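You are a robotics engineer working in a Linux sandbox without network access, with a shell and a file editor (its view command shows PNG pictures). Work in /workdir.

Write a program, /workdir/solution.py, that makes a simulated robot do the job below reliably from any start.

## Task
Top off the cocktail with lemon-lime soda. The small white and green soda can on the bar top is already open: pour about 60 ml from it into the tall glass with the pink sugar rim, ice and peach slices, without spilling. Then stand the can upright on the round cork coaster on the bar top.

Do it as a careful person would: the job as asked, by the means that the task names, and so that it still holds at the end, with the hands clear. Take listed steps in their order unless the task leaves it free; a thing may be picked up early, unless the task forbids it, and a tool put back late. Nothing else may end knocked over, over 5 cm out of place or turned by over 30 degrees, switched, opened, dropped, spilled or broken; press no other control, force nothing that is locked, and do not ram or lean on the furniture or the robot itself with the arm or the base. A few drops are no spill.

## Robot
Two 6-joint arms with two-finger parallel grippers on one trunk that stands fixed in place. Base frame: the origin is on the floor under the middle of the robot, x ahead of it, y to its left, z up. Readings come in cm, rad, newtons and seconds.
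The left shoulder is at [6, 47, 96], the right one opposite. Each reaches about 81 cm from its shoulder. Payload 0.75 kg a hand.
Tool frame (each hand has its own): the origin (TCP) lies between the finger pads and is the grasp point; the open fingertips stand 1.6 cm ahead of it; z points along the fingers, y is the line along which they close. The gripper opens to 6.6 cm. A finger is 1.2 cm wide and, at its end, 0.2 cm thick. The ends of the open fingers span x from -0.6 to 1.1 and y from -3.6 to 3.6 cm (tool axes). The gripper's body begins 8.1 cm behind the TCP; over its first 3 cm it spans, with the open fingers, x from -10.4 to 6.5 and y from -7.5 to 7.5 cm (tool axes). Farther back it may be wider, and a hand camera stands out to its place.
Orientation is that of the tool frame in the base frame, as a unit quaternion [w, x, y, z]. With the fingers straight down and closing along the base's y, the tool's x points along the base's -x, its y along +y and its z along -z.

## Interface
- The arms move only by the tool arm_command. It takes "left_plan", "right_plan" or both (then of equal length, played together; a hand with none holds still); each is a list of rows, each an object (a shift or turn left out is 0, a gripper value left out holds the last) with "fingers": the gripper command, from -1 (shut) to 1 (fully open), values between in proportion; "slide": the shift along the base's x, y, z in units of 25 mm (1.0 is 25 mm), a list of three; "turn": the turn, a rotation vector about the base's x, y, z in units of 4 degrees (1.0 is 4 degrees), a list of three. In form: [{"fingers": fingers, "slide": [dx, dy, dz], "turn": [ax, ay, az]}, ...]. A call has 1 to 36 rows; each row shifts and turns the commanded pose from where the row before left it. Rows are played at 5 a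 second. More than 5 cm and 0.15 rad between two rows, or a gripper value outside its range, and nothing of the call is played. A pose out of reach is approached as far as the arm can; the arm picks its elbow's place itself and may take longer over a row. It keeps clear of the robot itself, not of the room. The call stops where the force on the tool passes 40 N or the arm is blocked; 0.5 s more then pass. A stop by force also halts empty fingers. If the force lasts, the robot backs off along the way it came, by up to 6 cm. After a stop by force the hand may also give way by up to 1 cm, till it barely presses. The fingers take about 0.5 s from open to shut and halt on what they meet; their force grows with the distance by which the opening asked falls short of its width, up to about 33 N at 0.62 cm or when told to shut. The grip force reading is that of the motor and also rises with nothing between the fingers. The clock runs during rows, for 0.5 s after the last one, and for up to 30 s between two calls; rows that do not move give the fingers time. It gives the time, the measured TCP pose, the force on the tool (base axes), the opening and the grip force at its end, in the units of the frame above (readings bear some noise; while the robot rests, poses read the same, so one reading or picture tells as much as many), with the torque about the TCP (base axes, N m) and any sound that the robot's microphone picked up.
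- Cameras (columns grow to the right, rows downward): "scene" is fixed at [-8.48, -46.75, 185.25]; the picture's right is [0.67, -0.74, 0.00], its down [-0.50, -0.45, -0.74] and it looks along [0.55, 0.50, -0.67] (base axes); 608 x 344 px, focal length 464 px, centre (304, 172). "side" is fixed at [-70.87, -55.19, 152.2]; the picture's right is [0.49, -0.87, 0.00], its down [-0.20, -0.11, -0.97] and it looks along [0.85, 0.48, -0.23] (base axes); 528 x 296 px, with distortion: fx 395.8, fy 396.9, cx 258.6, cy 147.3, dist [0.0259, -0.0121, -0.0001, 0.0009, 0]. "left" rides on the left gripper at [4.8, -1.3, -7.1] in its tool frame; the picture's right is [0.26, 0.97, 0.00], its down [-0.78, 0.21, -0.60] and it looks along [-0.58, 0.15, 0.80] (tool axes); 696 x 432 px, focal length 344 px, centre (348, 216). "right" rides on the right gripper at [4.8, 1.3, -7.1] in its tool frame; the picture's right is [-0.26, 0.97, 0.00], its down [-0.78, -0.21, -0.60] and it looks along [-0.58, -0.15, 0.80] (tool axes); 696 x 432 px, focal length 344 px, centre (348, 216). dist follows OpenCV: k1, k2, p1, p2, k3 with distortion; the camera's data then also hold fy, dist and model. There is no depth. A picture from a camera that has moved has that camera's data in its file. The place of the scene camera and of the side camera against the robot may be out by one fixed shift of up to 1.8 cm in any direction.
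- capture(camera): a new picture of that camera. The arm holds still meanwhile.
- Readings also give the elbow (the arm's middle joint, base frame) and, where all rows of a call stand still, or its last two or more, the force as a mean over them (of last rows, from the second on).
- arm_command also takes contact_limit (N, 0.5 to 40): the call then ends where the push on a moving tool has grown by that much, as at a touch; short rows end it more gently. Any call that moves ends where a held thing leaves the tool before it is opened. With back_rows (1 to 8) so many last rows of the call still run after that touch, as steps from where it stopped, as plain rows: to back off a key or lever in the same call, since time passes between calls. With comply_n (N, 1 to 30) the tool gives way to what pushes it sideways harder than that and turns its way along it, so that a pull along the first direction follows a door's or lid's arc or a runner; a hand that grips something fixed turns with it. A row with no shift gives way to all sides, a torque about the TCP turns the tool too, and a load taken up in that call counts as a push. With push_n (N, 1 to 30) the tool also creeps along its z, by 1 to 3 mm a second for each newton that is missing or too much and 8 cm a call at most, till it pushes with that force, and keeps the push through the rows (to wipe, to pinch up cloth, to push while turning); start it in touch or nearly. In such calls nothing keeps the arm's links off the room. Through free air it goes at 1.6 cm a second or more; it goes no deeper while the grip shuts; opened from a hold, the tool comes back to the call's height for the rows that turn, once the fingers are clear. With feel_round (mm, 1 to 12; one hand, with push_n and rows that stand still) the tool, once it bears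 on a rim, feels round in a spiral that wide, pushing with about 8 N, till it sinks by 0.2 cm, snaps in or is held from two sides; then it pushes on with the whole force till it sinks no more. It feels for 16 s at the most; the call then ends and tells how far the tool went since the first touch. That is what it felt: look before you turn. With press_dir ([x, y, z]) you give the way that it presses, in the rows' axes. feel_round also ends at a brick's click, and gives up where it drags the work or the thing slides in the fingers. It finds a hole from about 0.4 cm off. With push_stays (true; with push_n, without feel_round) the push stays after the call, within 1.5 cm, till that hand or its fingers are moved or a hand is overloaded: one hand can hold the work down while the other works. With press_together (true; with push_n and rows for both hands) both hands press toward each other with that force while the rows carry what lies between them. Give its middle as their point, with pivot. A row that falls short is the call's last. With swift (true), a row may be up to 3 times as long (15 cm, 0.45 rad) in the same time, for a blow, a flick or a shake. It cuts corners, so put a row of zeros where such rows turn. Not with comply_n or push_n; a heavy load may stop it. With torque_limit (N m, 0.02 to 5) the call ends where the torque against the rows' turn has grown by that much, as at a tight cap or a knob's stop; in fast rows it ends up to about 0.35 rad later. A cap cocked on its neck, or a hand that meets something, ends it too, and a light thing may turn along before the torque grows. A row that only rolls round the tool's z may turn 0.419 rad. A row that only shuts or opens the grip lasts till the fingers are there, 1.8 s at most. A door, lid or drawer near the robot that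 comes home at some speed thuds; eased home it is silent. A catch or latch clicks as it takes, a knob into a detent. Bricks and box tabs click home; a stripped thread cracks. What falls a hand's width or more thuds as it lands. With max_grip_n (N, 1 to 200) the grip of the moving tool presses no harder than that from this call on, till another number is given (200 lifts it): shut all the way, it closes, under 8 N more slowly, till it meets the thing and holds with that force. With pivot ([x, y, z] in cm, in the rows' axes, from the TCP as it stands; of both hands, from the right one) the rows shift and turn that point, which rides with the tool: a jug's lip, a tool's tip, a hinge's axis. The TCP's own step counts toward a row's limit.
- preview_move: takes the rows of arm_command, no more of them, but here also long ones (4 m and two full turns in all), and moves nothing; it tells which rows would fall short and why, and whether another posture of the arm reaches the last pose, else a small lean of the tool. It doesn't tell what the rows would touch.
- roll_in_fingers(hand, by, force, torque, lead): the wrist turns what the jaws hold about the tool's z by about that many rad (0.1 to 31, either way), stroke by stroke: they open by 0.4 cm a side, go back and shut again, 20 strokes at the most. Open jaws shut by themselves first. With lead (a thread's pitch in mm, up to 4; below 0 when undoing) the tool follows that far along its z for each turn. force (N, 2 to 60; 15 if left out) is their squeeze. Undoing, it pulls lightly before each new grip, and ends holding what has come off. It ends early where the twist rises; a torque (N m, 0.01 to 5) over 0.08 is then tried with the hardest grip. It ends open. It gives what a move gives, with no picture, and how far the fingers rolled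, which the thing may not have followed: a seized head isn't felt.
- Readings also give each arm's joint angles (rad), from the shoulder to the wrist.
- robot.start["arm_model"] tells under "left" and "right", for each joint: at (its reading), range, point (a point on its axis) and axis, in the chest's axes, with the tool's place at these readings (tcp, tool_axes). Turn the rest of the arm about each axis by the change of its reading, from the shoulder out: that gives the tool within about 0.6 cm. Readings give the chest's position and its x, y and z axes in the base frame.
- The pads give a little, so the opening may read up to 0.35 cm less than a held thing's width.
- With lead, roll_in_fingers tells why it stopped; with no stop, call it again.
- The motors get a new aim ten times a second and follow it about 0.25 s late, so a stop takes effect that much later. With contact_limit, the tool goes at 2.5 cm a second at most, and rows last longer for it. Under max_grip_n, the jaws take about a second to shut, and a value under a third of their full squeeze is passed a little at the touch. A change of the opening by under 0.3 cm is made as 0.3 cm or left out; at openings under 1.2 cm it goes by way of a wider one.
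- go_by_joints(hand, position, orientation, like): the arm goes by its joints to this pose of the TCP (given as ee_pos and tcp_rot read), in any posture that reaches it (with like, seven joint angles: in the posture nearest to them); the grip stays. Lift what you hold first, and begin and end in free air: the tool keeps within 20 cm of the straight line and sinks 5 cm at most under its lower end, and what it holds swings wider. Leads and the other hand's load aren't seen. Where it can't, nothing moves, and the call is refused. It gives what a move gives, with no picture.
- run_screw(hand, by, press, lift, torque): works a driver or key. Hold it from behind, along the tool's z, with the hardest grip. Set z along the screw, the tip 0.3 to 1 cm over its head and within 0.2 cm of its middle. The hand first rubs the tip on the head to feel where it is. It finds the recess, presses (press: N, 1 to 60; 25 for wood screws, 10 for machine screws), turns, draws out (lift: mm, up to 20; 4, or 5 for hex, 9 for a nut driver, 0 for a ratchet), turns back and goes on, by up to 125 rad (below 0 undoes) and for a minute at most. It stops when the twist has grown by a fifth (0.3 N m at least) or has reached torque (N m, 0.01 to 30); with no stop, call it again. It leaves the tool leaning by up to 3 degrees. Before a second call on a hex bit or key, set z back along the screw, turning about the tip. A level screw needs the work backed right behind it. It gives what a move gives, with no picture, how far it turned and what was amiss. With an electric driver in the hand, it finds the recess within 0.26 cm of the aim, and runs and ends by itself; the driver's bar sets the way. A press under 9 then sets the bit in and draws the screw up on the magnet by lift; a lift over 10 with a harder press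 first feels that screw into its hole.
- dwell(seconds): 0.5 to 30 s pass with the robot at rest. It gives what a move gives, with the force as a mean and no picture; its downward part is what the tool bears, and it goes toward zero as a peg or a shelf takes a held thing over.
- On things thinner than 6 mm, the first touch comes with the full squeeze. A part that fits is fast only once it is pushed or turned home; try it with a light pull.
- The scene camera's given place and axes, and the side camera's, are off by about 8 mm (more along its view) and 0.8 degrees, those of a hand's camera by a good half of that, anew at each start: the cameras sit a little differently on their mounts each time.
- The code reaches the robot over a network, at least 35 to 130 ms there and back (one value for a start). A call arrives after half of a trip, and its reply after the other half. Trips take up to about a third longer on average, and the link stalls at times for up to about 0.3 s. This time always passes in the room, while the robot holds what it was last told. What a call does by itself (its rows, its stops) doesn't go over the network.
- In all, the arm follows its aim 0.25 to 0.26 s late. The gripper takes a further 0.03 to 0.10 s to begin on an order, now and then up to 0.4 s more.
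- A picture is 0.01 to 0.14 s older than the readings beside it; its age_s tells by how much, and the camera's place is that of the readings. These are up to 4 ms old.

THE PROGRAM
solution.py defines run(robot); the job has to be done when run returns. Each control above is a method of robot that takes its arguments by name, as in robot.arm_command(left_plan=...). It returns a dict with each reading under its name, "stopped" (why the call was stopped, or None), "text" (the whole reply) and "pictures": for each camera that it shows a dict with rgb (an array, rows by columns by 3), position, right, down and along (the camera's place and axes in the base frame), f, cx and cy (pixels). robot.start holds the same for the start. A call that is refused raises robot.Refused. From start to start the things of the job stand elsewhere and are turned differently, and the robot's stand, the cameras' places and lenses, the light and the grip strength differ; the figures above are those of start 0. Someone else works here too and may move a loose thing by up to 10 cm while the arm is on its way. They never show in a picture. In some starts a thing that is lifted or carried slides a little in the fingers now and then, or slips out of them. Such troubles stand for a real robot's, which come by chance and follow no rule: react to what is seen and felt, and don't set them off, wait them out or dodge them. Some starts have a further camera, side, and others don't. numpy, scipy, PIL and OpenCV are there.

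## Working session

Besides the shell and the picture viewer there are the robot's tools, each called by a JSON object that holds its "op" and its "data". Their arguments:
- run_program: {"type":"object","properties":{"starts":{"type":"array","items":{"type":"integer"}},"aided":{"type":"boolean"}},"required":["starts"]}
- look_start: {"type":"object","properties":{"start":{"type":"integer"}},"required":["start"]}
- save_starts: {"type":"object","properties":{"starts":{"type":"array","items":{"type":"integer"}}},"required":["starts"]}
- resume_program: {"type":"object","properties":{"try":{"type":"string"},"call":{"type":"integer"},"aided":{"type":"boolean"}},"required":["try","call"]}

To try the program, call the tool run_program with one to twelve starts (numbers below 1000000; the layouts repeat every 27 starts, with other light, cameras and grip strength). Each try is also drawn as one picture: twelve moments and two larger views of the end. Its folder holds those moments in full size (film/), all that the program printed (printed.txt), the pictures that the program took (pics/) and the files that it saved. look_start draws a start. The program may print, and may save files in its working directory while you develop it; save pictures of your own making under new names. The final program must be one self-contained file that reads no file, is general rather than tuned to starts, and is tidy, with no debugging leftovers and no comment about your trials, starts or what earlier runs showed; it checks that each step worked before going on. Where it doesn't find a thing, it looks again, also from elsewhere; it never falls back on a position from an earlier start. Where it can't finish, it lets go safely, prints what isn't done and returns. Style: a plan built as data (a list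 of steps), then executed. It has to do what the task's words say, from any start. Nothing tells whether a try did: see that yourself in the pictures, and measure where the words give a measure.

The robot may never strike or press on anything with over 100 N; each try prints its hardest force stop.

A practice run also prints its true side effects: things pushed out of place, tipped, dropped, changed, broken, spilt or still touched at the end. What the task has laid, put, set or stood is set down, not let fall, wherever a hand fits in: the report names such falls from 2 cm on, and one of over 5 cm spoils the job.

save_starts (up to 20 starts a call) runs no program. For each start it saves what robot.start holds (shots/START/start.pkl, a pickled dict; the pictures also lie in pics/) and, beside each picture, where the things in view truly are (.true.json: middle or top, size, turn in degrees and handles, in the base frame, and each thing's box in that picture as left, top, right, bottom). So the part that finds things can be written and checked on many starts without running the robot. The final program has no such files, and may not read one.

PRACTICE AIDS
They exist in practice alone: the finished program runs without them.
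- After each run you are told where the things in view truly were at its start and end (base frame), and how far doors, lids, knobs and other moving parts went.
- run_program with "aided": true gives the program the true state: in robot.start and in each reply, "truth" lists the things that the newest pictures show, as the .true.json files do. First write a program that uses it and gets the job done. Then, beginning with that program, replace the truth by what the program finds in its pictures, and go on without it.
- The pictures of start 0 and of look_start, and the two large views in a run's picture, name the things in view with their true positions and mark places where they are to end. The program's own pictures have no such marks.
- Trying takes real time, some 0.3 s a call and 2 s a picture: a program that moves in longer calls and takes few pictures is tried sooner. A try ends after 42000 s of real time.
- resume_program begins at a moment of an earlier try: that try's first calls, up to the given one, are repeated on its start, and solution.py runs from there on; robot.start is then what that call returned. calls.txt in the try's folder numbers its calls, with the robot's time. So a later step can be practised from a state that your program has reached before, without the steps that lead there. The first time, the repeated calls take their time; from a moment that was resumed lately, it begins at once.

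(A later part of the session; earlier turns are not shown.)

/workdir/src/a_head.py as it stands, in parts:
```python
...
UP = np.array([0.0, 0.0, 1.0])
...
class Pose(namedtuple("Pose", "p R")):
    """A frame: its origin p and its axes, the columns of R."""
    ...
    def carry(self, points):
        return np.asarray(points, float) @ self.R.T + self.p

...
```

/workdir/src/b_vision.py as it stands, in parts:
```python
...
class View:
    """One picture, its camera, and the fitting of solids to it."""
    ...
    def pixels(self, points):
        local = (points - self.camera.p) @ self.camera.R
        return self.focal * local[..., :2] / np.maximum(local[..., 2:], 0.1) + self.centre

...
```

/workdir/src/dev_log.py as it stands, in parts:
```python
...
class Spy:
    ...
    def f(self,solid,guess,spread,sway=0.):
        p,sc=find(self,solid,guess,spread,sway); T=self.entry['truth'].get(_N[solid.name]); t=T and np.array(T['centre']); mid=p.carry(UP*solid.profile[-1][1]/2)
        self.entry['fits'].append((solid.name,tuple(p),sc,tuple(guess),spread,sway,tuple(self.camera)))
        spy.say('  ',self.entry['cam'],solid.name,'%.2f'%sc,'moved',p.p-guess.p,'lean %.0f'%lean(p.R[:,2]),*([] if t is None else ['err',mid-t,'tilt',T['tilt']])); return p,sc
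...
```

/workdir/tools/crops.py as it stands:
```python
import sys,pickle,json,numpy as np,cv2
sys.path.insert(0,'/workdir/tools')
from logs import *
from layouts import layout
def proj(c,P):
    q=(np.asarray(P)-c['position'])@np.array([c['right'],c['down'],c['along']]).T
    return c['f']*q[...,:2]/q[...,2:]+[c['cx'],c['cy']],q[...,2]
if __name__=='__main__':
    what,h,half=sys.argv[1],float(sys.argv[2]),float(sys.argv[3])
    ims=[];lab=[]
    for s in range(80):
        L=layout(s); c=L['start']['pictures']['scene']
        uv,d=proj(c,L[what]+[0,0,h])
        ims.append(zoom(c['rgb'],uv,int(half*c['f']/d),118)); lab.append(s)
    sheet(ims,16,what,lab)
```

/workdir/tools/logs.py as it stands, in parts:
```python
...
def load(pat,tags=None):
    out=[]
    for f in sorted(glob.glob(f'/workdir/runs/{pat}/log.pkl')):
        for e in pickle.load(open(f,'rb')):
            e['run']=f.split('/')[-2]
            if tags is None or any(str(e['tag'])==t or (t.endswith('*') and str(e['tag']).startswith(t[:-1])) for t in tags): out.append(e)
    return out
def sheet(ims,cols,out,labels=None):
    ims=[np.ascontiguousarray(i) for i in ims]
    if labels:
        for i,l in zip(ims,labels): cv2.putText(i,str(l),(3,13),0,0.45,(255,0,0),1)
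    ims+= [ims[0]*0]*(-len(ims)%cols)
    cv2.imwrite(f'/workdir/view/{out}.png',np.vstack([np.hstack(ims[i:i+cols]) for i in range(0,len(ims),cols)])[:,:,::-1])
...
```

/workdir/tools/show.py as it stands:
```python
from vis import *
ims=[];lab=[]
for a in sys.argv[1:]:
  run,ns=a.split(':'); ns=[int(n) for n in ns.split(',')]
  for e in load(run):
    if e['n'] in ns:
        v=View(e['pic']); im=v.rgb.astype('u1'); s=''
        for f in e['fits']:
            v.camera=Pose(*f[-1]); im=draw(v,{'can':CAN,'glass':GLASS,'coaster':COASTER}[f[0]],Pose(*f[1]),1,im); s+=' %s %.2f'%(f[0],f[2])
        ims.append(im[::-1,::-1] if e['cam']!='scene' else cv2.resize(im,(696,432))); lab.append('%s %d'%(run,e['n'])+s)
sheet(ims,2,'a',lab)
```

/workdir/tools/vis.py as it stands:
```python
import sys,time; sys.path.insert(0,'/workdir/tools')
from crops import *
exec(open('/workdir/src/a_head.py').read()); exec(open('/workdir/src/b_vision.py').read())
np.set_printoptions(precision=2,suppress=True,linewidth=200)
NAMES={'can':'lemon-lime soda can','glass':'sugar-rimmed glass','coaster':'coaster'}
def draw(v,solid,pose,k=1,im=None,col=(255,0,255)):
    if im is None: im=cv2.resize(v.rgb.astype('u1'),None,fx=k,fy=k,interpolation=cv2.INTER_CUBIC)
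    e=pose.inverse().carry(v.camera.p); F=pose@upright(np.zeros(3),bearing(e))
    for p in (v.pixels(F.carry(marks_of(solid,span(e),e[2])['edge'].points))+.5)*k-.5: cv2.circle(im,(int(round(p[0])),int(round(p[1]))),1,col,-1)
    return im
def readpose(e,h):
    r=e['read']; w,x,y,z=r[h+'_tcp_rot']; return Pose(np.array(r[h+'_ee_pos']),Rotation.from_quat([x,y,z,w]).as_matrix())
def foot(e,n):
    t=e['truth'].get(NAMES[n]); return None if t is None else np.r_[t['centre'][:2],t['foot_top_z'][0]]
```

```bash
cd /workdir && grep -v "LEVEL" runs/023_start26/dev.txt | cut -c1-170 | head -95; cat tools/t_clear.py
```

```text
0 > find_things
1    scene glass 0.77 moved [ 5.34 -3.83  0.  ] lean 0 err [ 0.94 -0.63 -0.02] tilt 0
1    scene can 0.95 moved [ -0.22 -17.17   0.  ] lean 0 err [ 1.58 -0.67  0.05] tilt 0
1    scene coaster 0.41 moved [-12.53   3.63   0.  ] lean 0 err [ 1.87 -0.77  0.  ] tilt 0
1 > look_over
4    scene glass 0.82 moved [0.16 0.   0.  ] lean 0 err [ 1.11 -0.62 -0.02] tilt 0
4    scene can 0.94 moved [0.02 0.04 0.  ] lean 0 err [ 1.6  -0.63  0.05] tilt 0
4    scene coaster 0.39 moved [-12.52   3.66   0.  ] lean 0 err [ 1.88 -0.74  0.  ] tilt 0
4    left glass 1.24 moved [0.71 2.12 0.31] lean 5 err [1.35 0.62 0.24] tilt 0
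4    left coaster 0.66 moved [-11.67   6.05  -0.9 ] lean 1 err [ 2.73  1.65 -0.9 ] tilt 0
4    left can 0.98 moved [ 0.32  1.89 -1.49] lean 4 err [ 1.68  0.97 -1.46] tilt 0
5 > look_over
8    scene glass 0.82 moved [-0.01 -0.02  0.  ] lean 0 err [ 1.1  -0.64 -0.02] tilt 0
8    scene can 0.87 moved [0.35 0.25 0.  ] lean 0 err [ 1.56 -0.62  0.05] tilt 0
8    scene coaster 0.63 moved [-0.14 -0.15  0.  ] lean 0 err [ 1.87 -0.63  0.  ] tilt 0
8    right glass 1.23 moved [-4.16  2.56 -0.87] lean 6 err [-2.05  1.27 -0.96] tilt 0
8    right coaster 0.93 moved [-5.02  2.08  1.1 ] lean 5 err [-3.14  1.43  1.1 ] tilt 0
8    right can 1.11 moved [-4.85  2.38 -1.06] lean 5 err [-2.98  1.5  -1.03] tilt 0
9 > take_can
9 > read_lid
12    scene glass 0.72 moved [0.   0.01 0.  ] lean 0 err [ 1.1  -0.63 -0.02] tilt 0
12    scene can 0.85 moved [0.69 0.18 0.  ] lean 0 err [ 1.56 -0.62  0.05] tilt 0
12    right can 1.14 moved [ 1.04 -0.67  0.8 ] lean 6 err [-1.3   0.83 -0.04] tilt 0
12    mouth -15 lead 0.10 -18.0
12 > turn_can 99.2
12 > grasp -29.7 48.0
15    mount [ 0.17 -0.04 -0.1 ] 0.77
15    right can 1.18 moved [ 0.09 -2.01 -1.98] lean 9 err [-0.94 -1.24 -2.05] tilt 0
17    right can 1.26 moved [ 0.54 -0.14  0.86] lean 5 err [-0.65 -1.25 -1.16] tilt 0
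19    right can 1.27 moved [ 0.16 -0.    0.18] lean 5 err [-0.54 -1.22 -0.98] tilt 0
22    grip -1 5.49 [ 0.08  0.01 -0.07]
27    touch sank 0.8 lag 0.49 -> 1.20 [2.1, 1.0, 13.8]
27 > let_go
28    grip 1 6.6 [-0.08 -0.1   0.34]
30 > read_lid
33    scene glass 0.72 moved [0. 0. 0.] lean 0 err [ 1.1  -0.64 -0.02] tilt 0
33    scene can 0.78 moved [-1.87  1.79  0.  ] lean 0 err [ 1.6  -0.61  0.05] tilt 0
33    right can 1.17 moved [0.27 0.39 0.38] lean 6 err [-1.    1.21  0.33] tilt 0
33    mouth 57 lead 0.08 57.0
36    scene glass 0.76 moved [-0.02  0.01  0.  ] lean 0 err [ 1.08 -0.63 -0.02] tilt 0
36    scene can 0.79 moved [-0.01 -0.03  0.  ] lean 0 err [ 1.59 -0.63  0.05] tilt 0
36    right can 1.14 moved [-0.78 -0.32 -1.33] lean 6 err [-1.68  0.96 -1.  ] tilt 0
36    mouth 57 lead 0.17 57.0
36 > grasp -28.9 30.0
39    mount [-0.01  0.02 -0.01] 0.81
39    right can 1.23 moved [ 0.45 -2.48 -1.03] lean 6 err [-1.21 -1.51 -2.03] tilt 0
41    right can 1.23 moved [ 0.67 -0.59  0.51] lean 4 err [-0.7  -2.05 -1.5 ] tilt 0
43    right can 1.26 moved [0.16 0.04 0.18] lean 4 err [-0.59 -2.   -1.32] tilt 0
46    grip -1 5.42 [-0.02  0.03 -0.08]
47 > pour
47 > line_up
48    scene glass 0.70 moved [-0.01  0.01  0.  ] lean 0 err [ 1.06 -0.62 -0.02] tilt 0
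48 > approach_glass
52    scene glass 0.63 moved [0.04 0.01 0.  ] lean 0 err [ 1.12 -0.62 -0.02] tilt 0
52    left glass 1.26 moved [-3.32 -1.22 -3.03] lean 7 err [-1.84 -1.15 -2.84] tilt 0
52 > approach_glass
54    left glass 1.23 moved [-0.03  0.02 -0.03] lean 7 err [-1.84 -1.11 -2.87] tilt 0
54    left can 0.45 moved [-5.85 -4.32  0.51] lean 7 err [-2.64 -8.33 -4.62] tilt 5
54    WATCH tilt 0 seen 6.3 true err [-5.48  0.68 -0.08] -> [ 0.45  2.32 -1.17] grip 5.2/0.9 F 14 elb 1.65
58    scene glass 0.64 moved [3.34 1.23 0.  ] lean 0 err [ 1.1  -0.62 -0.02] tilt 0
58    left glass 0.92 moved [ 8.86 -7.13  0.5 ] lean 3 err [ 6.96 -7.26  0.77] tilt 0
61    scene glass 0.70 moved [-5.52  8.36  0.  ] lean 0 err [ 1.1  -0.62 -0.02] tilt 0
61    left glass 0.91 moved [0.74 0.53 0.81] lean 2 err [ 7.75 -6.41  1.08] tilt 0
61    left glass 0.91 moved [0.07 0.06 0.01] lean 2 err [ 7.73 -6.35  1.09] tilt 0
64    left glass 0.89 moved [-0.19  0.19  0.06] lean 2 err [ 7.54 -6.15  1.15] tilt 0
64    left can 0.31 moved [-1.83  2.75  2.64] lean 9 err [-4.55 -0.15  4.83] tilt 17
64   FAILED pour the can does not show by the glass
64 > recover
66 > pour
66 > line_up
67    scene glass 0.78 moved [-6.27  7.82  0.  ] lean 0 err [ 1.09 -0.64 -0.02] tilt 0
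67 > approach_glass
71    scene glass 0.69 moved [ 0.   -0.02  0.  ] lean 0 err [ 1.09 -0.66 -0.02] tilt 0
71    left glass 1.18 moved [-1.07 -1.46 -0.78] lean 6 err [ 0.   -0.97 -0.57] tilt 0
71 > approach_glass
73    left glass 1.21 moved [-0.24  0.29 -0.04] lean 6 err [-0.19 -0.72 -0.61] tilt 0
73    left can 1.08 moved [ 1.71  2.59 -1.22] lean 4 err [-2.01 -1.98 -2.09] tilt 6
73    WATCH tilt 0 seen 3.6 true err [ 2.56  2.44 -1.34] -> [0.48 0.06 0.36] grip 6.9/0.9 F 19 elb 1.35
77    scene glass 0.73 moved [1.08 1.46 0.  ] lean 0 err [ 1.1  -0.64 -0.02] tilt 0
77    left glass 1.26 moved [-0.81 -0.96  0.91] lean 6 err [ 0.54 -0.51  1.13] tilt 0
77    left glass 1.28 moved [ 0.03 -0.01  0.  ] lean 6 err [ 0.56 -0.52  1.13] tilt 0
80    left glass 1.27 moved [-0.02 -0.02  0.04] lean 6 err [ 0.43 -0.51  1.17] tilt 0
80    left can 1.08 moved [0.47 1.63 0.96] lean 13 err [-1.01 -1.42  0.22] tilt 17
80    WATCH tilt 11 seen 2.4 true err [1.39 1.92 0.74] -> [0.75 0.12 0.49] grip 6.9/0.8 F 19 elb 1.27
83    left glass 1.28 moved [-0.02 -0.03  0.05] lean 6 err [ 0.45 -0.5   1.18] tilt 0
83    left can 1.09 moved [ 0.16 -0.5   0.56] lean 15 err [-0.72 -1.71  0.19] tilt 17
83    WATCH tilt 11 seen 0.4 true err [0.7  0.1  0.38] -> [ 0.71 -0.24  0.37] grip 6.9/0.8 F 17 elb 1.33
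86    left glass 1.28 moved [-0.05 -0.01  0.05] lean 6 err [ 0.44 -0.49  1.18] tilt 0
86    left can 0.88 moved [ 0.19 -0.74  0.84] lean 22 err [-0.41 -2.33  0.54] tilt 28
86    WATCH tilt 22 seen 0.5 true err [0.6  0.18 0.62] -> [0.48 0.14 0.28] grip 6.9/0.9 F 20 elb 1.15
89    left glass 1.28 moved [-0.   -0.01  0.06] lean 6 err [ 0.54 -0.51  1.2 ] tilt 0
89    left can 0.80 moved [ 0.05 -0.34  0.37] lean 22 err [-0.29 -2.26  0.56] tilt 31
89    WATCH tilt 26 seen 0.4 true err [0.49 0.26 0.33] -> [0.36 0.21 0.2 ] grip 6.9/0.9 F 21 elb 1.10
92    left glass 1.30 moved [-0.07  0.02  0.07] lean 6 err [ 0.37 -0.46  1.19] tilt 0
92    left can 0.75 moved [ 0.45 -0.8   0.34] lean 24 err [ 0.3  -2.88  0.79] tilt 35
import sys; sys.path.insert(0,'/workdir')
from solution import *
def clear(way,aside,turn):
    held=(hand_pose(GRIP_HEIGHT*UP+0.5*heading(0),0,30)).inverse()@upright(np.zeros(3),aside)
    a=np.linspace(0,2*np.pi,60)[:,None]; z=np.linspace(0,9.9,40); pr=np.array(CAN.profile[:-1]); can=circle(np.interp(z,pr[:,1],pr[:,0]),z,a).reshape(-1,3)
    gz=np.linspace(8,22.7,50); gp=np.array(GLASS.profile); glass=circle(np.interp(gz,gp[:,1],gp[:,0]),gz,a).reshape(-1,3)
    out=[]
    for t in (0,7,14,20,25,32,40,50,60,75,90):
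        b,n,h=(np.interp(t,way[:,0],way[:,k]) for k in (1,2,3)); R=pitched(t); P=Pose(np.array([-b,0,RIM+h])-n*heading(turn-84)-R@LIP,R); T=P@held.inverse()
        d=lambda A,B:np.linalg.norm(A[:,None]-B[None],axis=2)
        out.append('%d: %.1f/%.1f'%(t,d(P.carry(can),glass).min(),(d(T.carry(HAND_BALLS[:,:3]),glass)-HAND_BALLS[:,3:]).min()))
    print(aside,turn,'  '.join(out))
for aside in (74,94):
    for turn in (35,0,-10): clear(POUR_WAY,aside,turn)
```

```bash
cd /workdir && grep -v "LEVEL" runs/023_start10/dev.txt | cut -c1-170 | head -90
```

```text
0 > find_things
1    scene glass 1.07 moved [ 7.9  -5.22  0.  ] lean 0 err [ 3.5   2.98 -0.02] tilt 0
1    scene can 0.48 moved [-16.61 -11.45   0.  ] lean 0 err [1.99 2.25 0.05] tilt 0
1    scene coaster 0.85 moved [-12.17  16.71   0.  ] lean 0 err [2.03 2.81 0.  ] tilt 0
1 > look_over
4    scene glass 1.05 moved [-0.03 -0.01  0.  ] lean 0 err [ 3.46  2.97 -0.02] tilt 0
4    scene can 0.48 moved [-16.81 -11.8    0.  ] lean 0 err [1.79 1.9  0.05] tilt 0
4    scene coaster 0.86 moved [-0. -0.  0.] lean 0 err [2.03 2.81 0.  ] tilt 0
4    left glass 1.17 moved [-4.59 -4.6   2.09] lean 5 err [-0.63 -0.85  2.02] tilt 0
4    left coaster 1.01 moved [-3.33 -4.97  0.95] lean 3 err [-1.31 -2.15  0.95] tilt 0
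4    left can 0.31 moved [18.16  9.53  1.18] lean 2 err [36.88 23.33  1.22] tilt 0
4 > look_over
7    scene glass 1.07 moved [0. 0. 0.] lean 0 err [ 3.46  2.97 -0.02] tilt 0
7    scene can 0.46 moved [  5.48 -43.53   0.  ] lean 0 err [ 24.08 -29.83   0.05] tilt 0
7    scene coaster 0.85 moved [-1.26  0.36  0.  ] lean 0 err [2.03 2.81 0.  ] tilt 0
7    left glass 1.12 moved [-0.1  -0.57  0.39] lean 4 err [-0.67 -1.52  2.42] tilt 0
7    left coaster 0.83 moved [ 1.27 -0.67 -1.06] lean 3 err [-1.29 -2.45  1.02] tilt 0
7    left can 0.42 moved [ 15.09 -22.49  -2.94] lean 1 err [ 29.02 -13.45  -0.8 ] tilt 0
7 > look_over
10    scene glass 1.06 moved [0.05 0.02 0.  ] lean 0 err [ 3.51  2.99 -0.02] tilt 0
10    scene can 0.48 moved [-16.81 -11.8    0.  ] lean 0 err [1.79 1.9  0.05] tilt 0
10    scene coaster 0.85 moved [-1.37  0.1   0.  ] lean 0 err [2.03 2.81 0.  ] tilt 0
10    left glass 0.70 moved [-0.76  0.38 -1.93] lean 5 err [-1.35 -1.05  0.48] tilt 0
10    left coaster 0.05 moved [ -3.38 -13.7   -0.1 ] lean 0 err [ -6.03 -16.07   2.38] tilt 0
10    left can 0.94 moved [-15.08 -10.55  -0.97] lean 2 err [-1.14 -1.85  1.55] tilt 0
11 > look_over
14    scene glass 1.07 moved [-0.05 -0.01  0.  ] lean 0 err [ 3.47  2.97 -0.02] tilt 0
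14    scene can 0.78 moved [-1.95 -1.2   0.  ] lean 0 err [1.57 1.94 0.05] tilt 0
14    scene coaster 0.84 moved [-0. -0.  0.] lean 0 err [2.03 2.81 0.  ] tilt 0
14    right glass 1.29 moved [-3.54 -1.83  0.18] lean 1 err [0.01 1.3  0.15] tilt 0
14    right coaster 0.70 moved [-2.98 -3.03 -0.05] lean 1 err [-0.94 -0.23 -0.05] tilt 0
14    right can 0.97 moved [-1.17 -1.76  0.02] lean 0 err [0.38 0.21 0.07] tilt 0
15 > take_can
15 > read_lid
18    scene glass 0.88 moved [0.05 0.01 0.  ] lean 0 err [ 3.52  2.98 -0.02] tilt 0
18    scene can 0.74 moved [-2.33 -0.22  0.  ] lean 0 err [1.6  1.79 0.05] tilt 0
18    right can 1.12 moved [ 2.08  0.37 -0.41] lean 1 err [ 0.19  0.33 -0.18] tilt 0
18    mouth -96 lead 0.31 -96.0
18 > turn_can -164.9
18 > grasp 65.1 48.0
21    mount [-0.18 -0.21  0.34] 0.85
21    right can 1.24 moved [-0.26 -0.21  0.62] lean 2 err [-0.28  0.05  0.43] tilt 0
24    right can 1.33 moved [ 0.1  -0.01 -0.09] lean 1 err [-0.13  0.08  0.35] tilt 0
27    right can 1.32 moved [0.08 0.02 0.04] lean 2 err [-0.07  0.09  0.38] tilt 0
30    grip -1 5.46 [-0.01  0.02 -0.06]
39    touch sank 2.4 lag 0.12 -> 1.02 [-0.7, 1.9, 15.7]
39 > let_go
40    grip 1 6.6 [ 0.03 -0.08  1.03]
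42 > read_lid
45    scene glass 0.92 moved [0.02 0.01 0.  ] lean 0 err [ 3.54  2.99 -0.02] tilt 0
45    scene can 0.73 moved [-0.14  0.89  0.  ] lean 0 err [1.51 2.03 0.05] tilt 0
45    right can 1.19 moved [-0.33 -0.29  0.35] lean 1 err [-0.21  0.27  0.16] tilt 0
45    mouth 177 lead 0.34 175.0
45 > turn_can -77.1
45 > grasp 54.4 48.0
48    mount [ 0.04  0.01 -0.02] 0.87
48    right can 1.29 moved [ 0.21 -0.17  0.13] lean 1 err [-0.16  0.18  0.29] tilt 0
51    right can 1.33 moved [0.12 0.   0.03] lean 1 err [-0.06  0.13  0.32] tilt 0
54    right can 1.33 moved [0.02 0.01 0.03] lean 1 err [-0.05  0.12  0.35] tilt 0
57    grip -1 5.45 [-0.01  0.07  0.  ]
66    touch sank 2.4 lag 0.10 -> 1.11 [-1.4, 2.9, 17.3]
66 > let_go
67    grip 1 6.6 [ 0.06 -0.07  1.12]
69 > read_lid
72    scene glass 0.91 moved [0.03 0.02 0.  ] lean 0 err [ 3.57  3.01 -0.02] tilt 0
72    scene can 0.78 moved [-0.55  0.49  0.  ] lean 0 err [1.45 2.   0.05] tilt 0
72    right can 1.18 moved [ 0.26  0.   -0.09] lean 1 err [-0.09  0.34  0.07] tilt 0
72    mouth 105 lead 0.26 99.0
72 > grasp 20.8 30.0
75    mount [-0.03  0.01 -0.01] 0.87
75    right can 1.25 moved [ 0.19 -0.4   0.18] lean 2 err [ 0.03 -0.02  0.24] tilt 0
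78    right can 1.30 moved [ 0.11 -0.09  0.09] lean 3 err [ 0.05 -0.09  0.33] tilt 0
81    right can 1.30 moved [0.04 0.05 0.02] lean 2 err [ 0.09 -0.08  0.34] tilt 0
84    grip -1 5.38 [0.02 0.12 0.1 ]
85 > pour
85 > line_up
86    scene glass 1.08 moved [-0.1  -0.03  0.  ] lean 0 err [ 3.48  2.98 -0.02] tilt 0
86 > approach_glass
90    scene glass 0.38 moved [-8.72 -4.5   0.  ] lean 0 err [-5.25 -1.52 -0.02] tilt 0
90    left glass 1.30 moved [2.17 1.81 0.09] lean 5 err [1.44 0.36 2.51] tilt 0
90 > approach_glass
92    left glass 1.29 moved [ 0.01 -0.02  0.01] lean 5 err [1.42 0.39 2.52] tilt 0
92    left can 1.03 moved [ 4.21  3.68 -0.66] lean 6 err [2.48 2.09 3.22] tilt 2
92    WATCH tilt 0 seen 5.8 true err [ 4.14  3.13 -0.25] -> [-0.64 -0.14 -0.13] grip 5.4/0.9 F 21 elb 1.31
96    scene glass 0.50 moved [-2.06 -1.58  0.  ] lean 0 err [ 3.58  3.21 -0.02] tilt 0
96    left glass 1.26 moved [-1.5  -0.77 -1.43] lean 6 err [ 0.13 -0.26  0.96] tilt 0
96    left glass 1.28 moved [-0.01  0.01 -0.  ] lean 6 err [ 0.13 -0.26  0.96] tilt 0
99    left glass 1.29 moved [-0.18  0.1   0.11] lean 6 err [ 0.03 -0.17  1.06] tilt 0
99    left can 1.14 moved [-2.37 -0.59  0.11] lean 15 err [0.74 1.06 1.92] tilt 9
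99    WATCH tilt 11 seen 2.2 true err [-2.15 -0.85 -0.04] -> [-0.52 -0.1   0.01] grip 5.4/0.8 F 15 elb 1.55
```

```bash
cd /workdir/tools && python show.py 023_start26:54,58,64,80 && ls ../view/a.png
```

```text
../view/a.png
```

View /workdir/view/a.png

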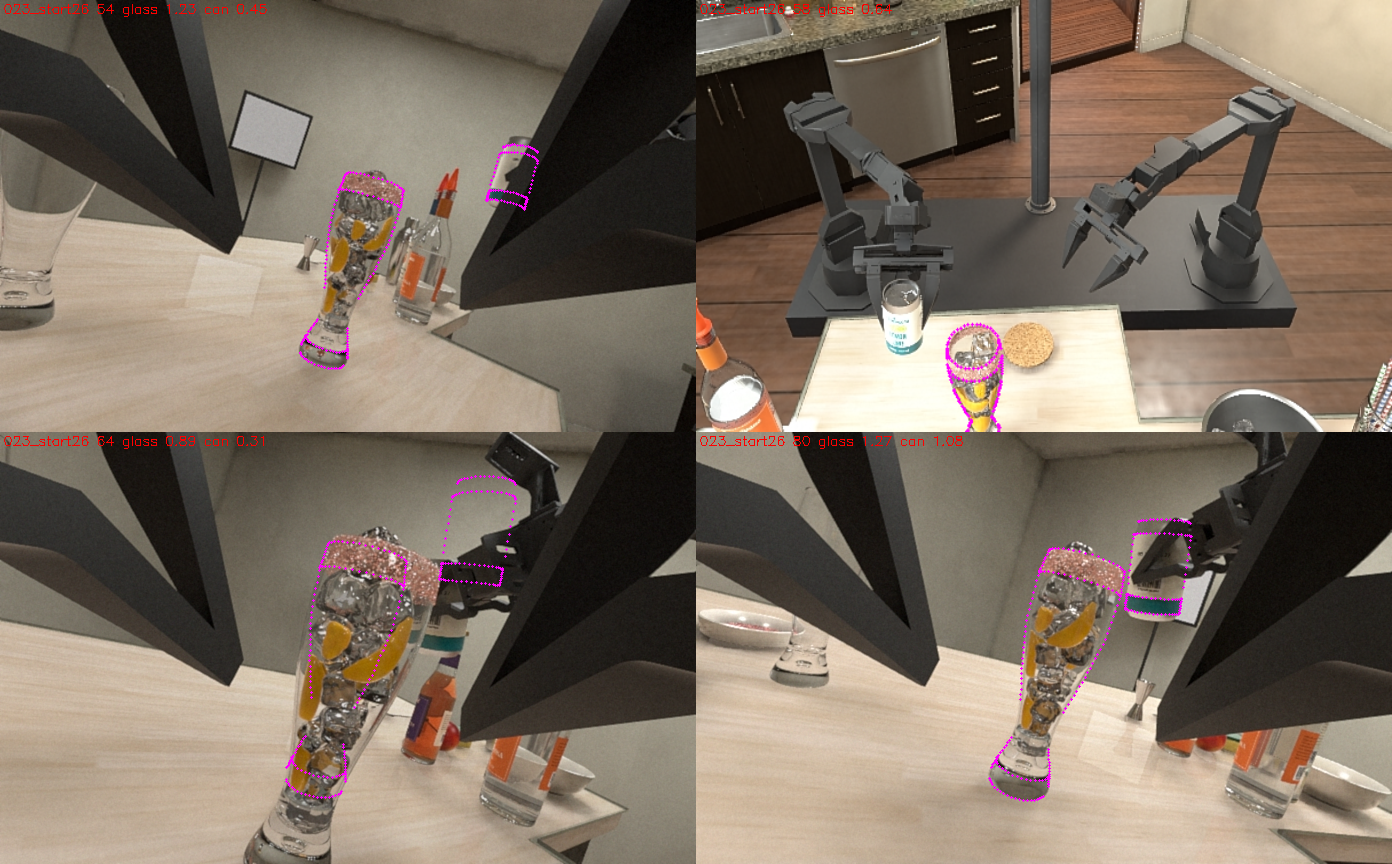

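```bash
cd /workdir/tools && cat logs.py vis.py && cat > t_stream.py <<'E'
from vis import *
ims=[];lab=[]
for a in sys.argv[1:]:
  run,ns=a.split(':'); ns=[int(n) for n in ns.split(',')]
  for e in load(run):
    if e['n'] in ns:
        v=View(e['pic']); f=e['fits'][0]; v.camera=Pose(*f[-1]); c=v.pixels(Pose(*f[1]).carry(24*UP)).astype(int)
        im=cv2.copyMakeBorder(e['pic']['rgb'],100,100,100,100,0)[c[1]+100-90:c[1]+100+70,c[0]+100-80:c[0]+100+80]
        ims.append(cv2.resize(im[::-1,::-1],(400,400),interpolation=cv2.INTER_CUBIC)); lab.append('%s %d'%(run,e['n']))
sheet(ims,4,'a',lab)
E
python t_stream.py 023_start26:113,119,125,128 023_start10:108,111,120,135 023_start3:114,117,120 023_start7:135
```

```text
import pickle,glob,numpy as np,cv2
def load(pat,tags=None):
    out=[]
    for f in sorted(glob.glob(f'/workdir/runs/{pat}/log.pkl')):
        for e in pickle.load(open(f,'rb')):
            e['run']=f.split('/')[-2]
            if tags is None or any(str(e['tag'])==t or (t.endswith('*') and str(e['tag']).startswith(t[:-1])) for t in tags): out.append(e)
    return out
def sheet(ims,cols,out,labels=None):
    ims=[np.ascontiguousarray(i) for i in ims]
    if labels:
        for i,l in zip(ims,labels): cv2.putText(i,str(l),(3,13),0,0.45,(255,0,0),1)
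    ims+= [ims[0]*0]*(-len(ims)%cols)
    cv2.imwrite(f'/workdir/view/{out}.png',np.vstack([np.hstack(ims[i:i+cols]) for i in range(0,len(ims),cols)])[:,:,::-1])
def zoom(im,c,half,size):
    return cv2.resize(cv2.getRectSubPix(np.ascontiguousarray(im),(2*half,2*half),(float(c[0]),float(c[1]))),(size,size),interpolation=cv2.INTER_CUBIC)
import sys,time; sys.path.insert(0,'/workdir/tools')
from crops import *
exec(open('/workdir/src/a_head.py').read()); exec(open('/workdir/src/b_vision.py').read())
np.set_printoptions(precision=2,suppress=True,linewidth=200)
NAMES={'can':'lemon-lime soda can','glass':'sugar-rimmed glass','coaster':'coaster'}
def draw(v,solid,pose,k=1,im=None,col=(255,0,255)):
    if im is None: im=cv2.resize(v.rgb.astype('u1'),None,fx=k,fy=k,interpolation=cv2.INTER_CUBIC)
    e=pose.inverse().carry(v.camera.p); F=pose@upright(np.zeros(3),bearing(e))
    for p in (v.pixels(F.carry(marks_of(solid,span(e),e[2])['edge'].points))+.5)*k-.5: cv2.circle(im,(int(round(p[0])),int(round(p[1]))),1,col,-1)
    return im
def readpose(e,h):
    r=e['read']; w,x,y,z=r[h+'_tcp_rot']; return Pose(np.array(r[h+'_ee_pos']),Rotation.from_quat([x,y,z,w]).as_matrix())
def foot(e,n):
    t=e['truth'].get(NAMES[n]); return None if t is None else np.r_[t['centre'][:2],t['foot_top_z'][0]]
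```

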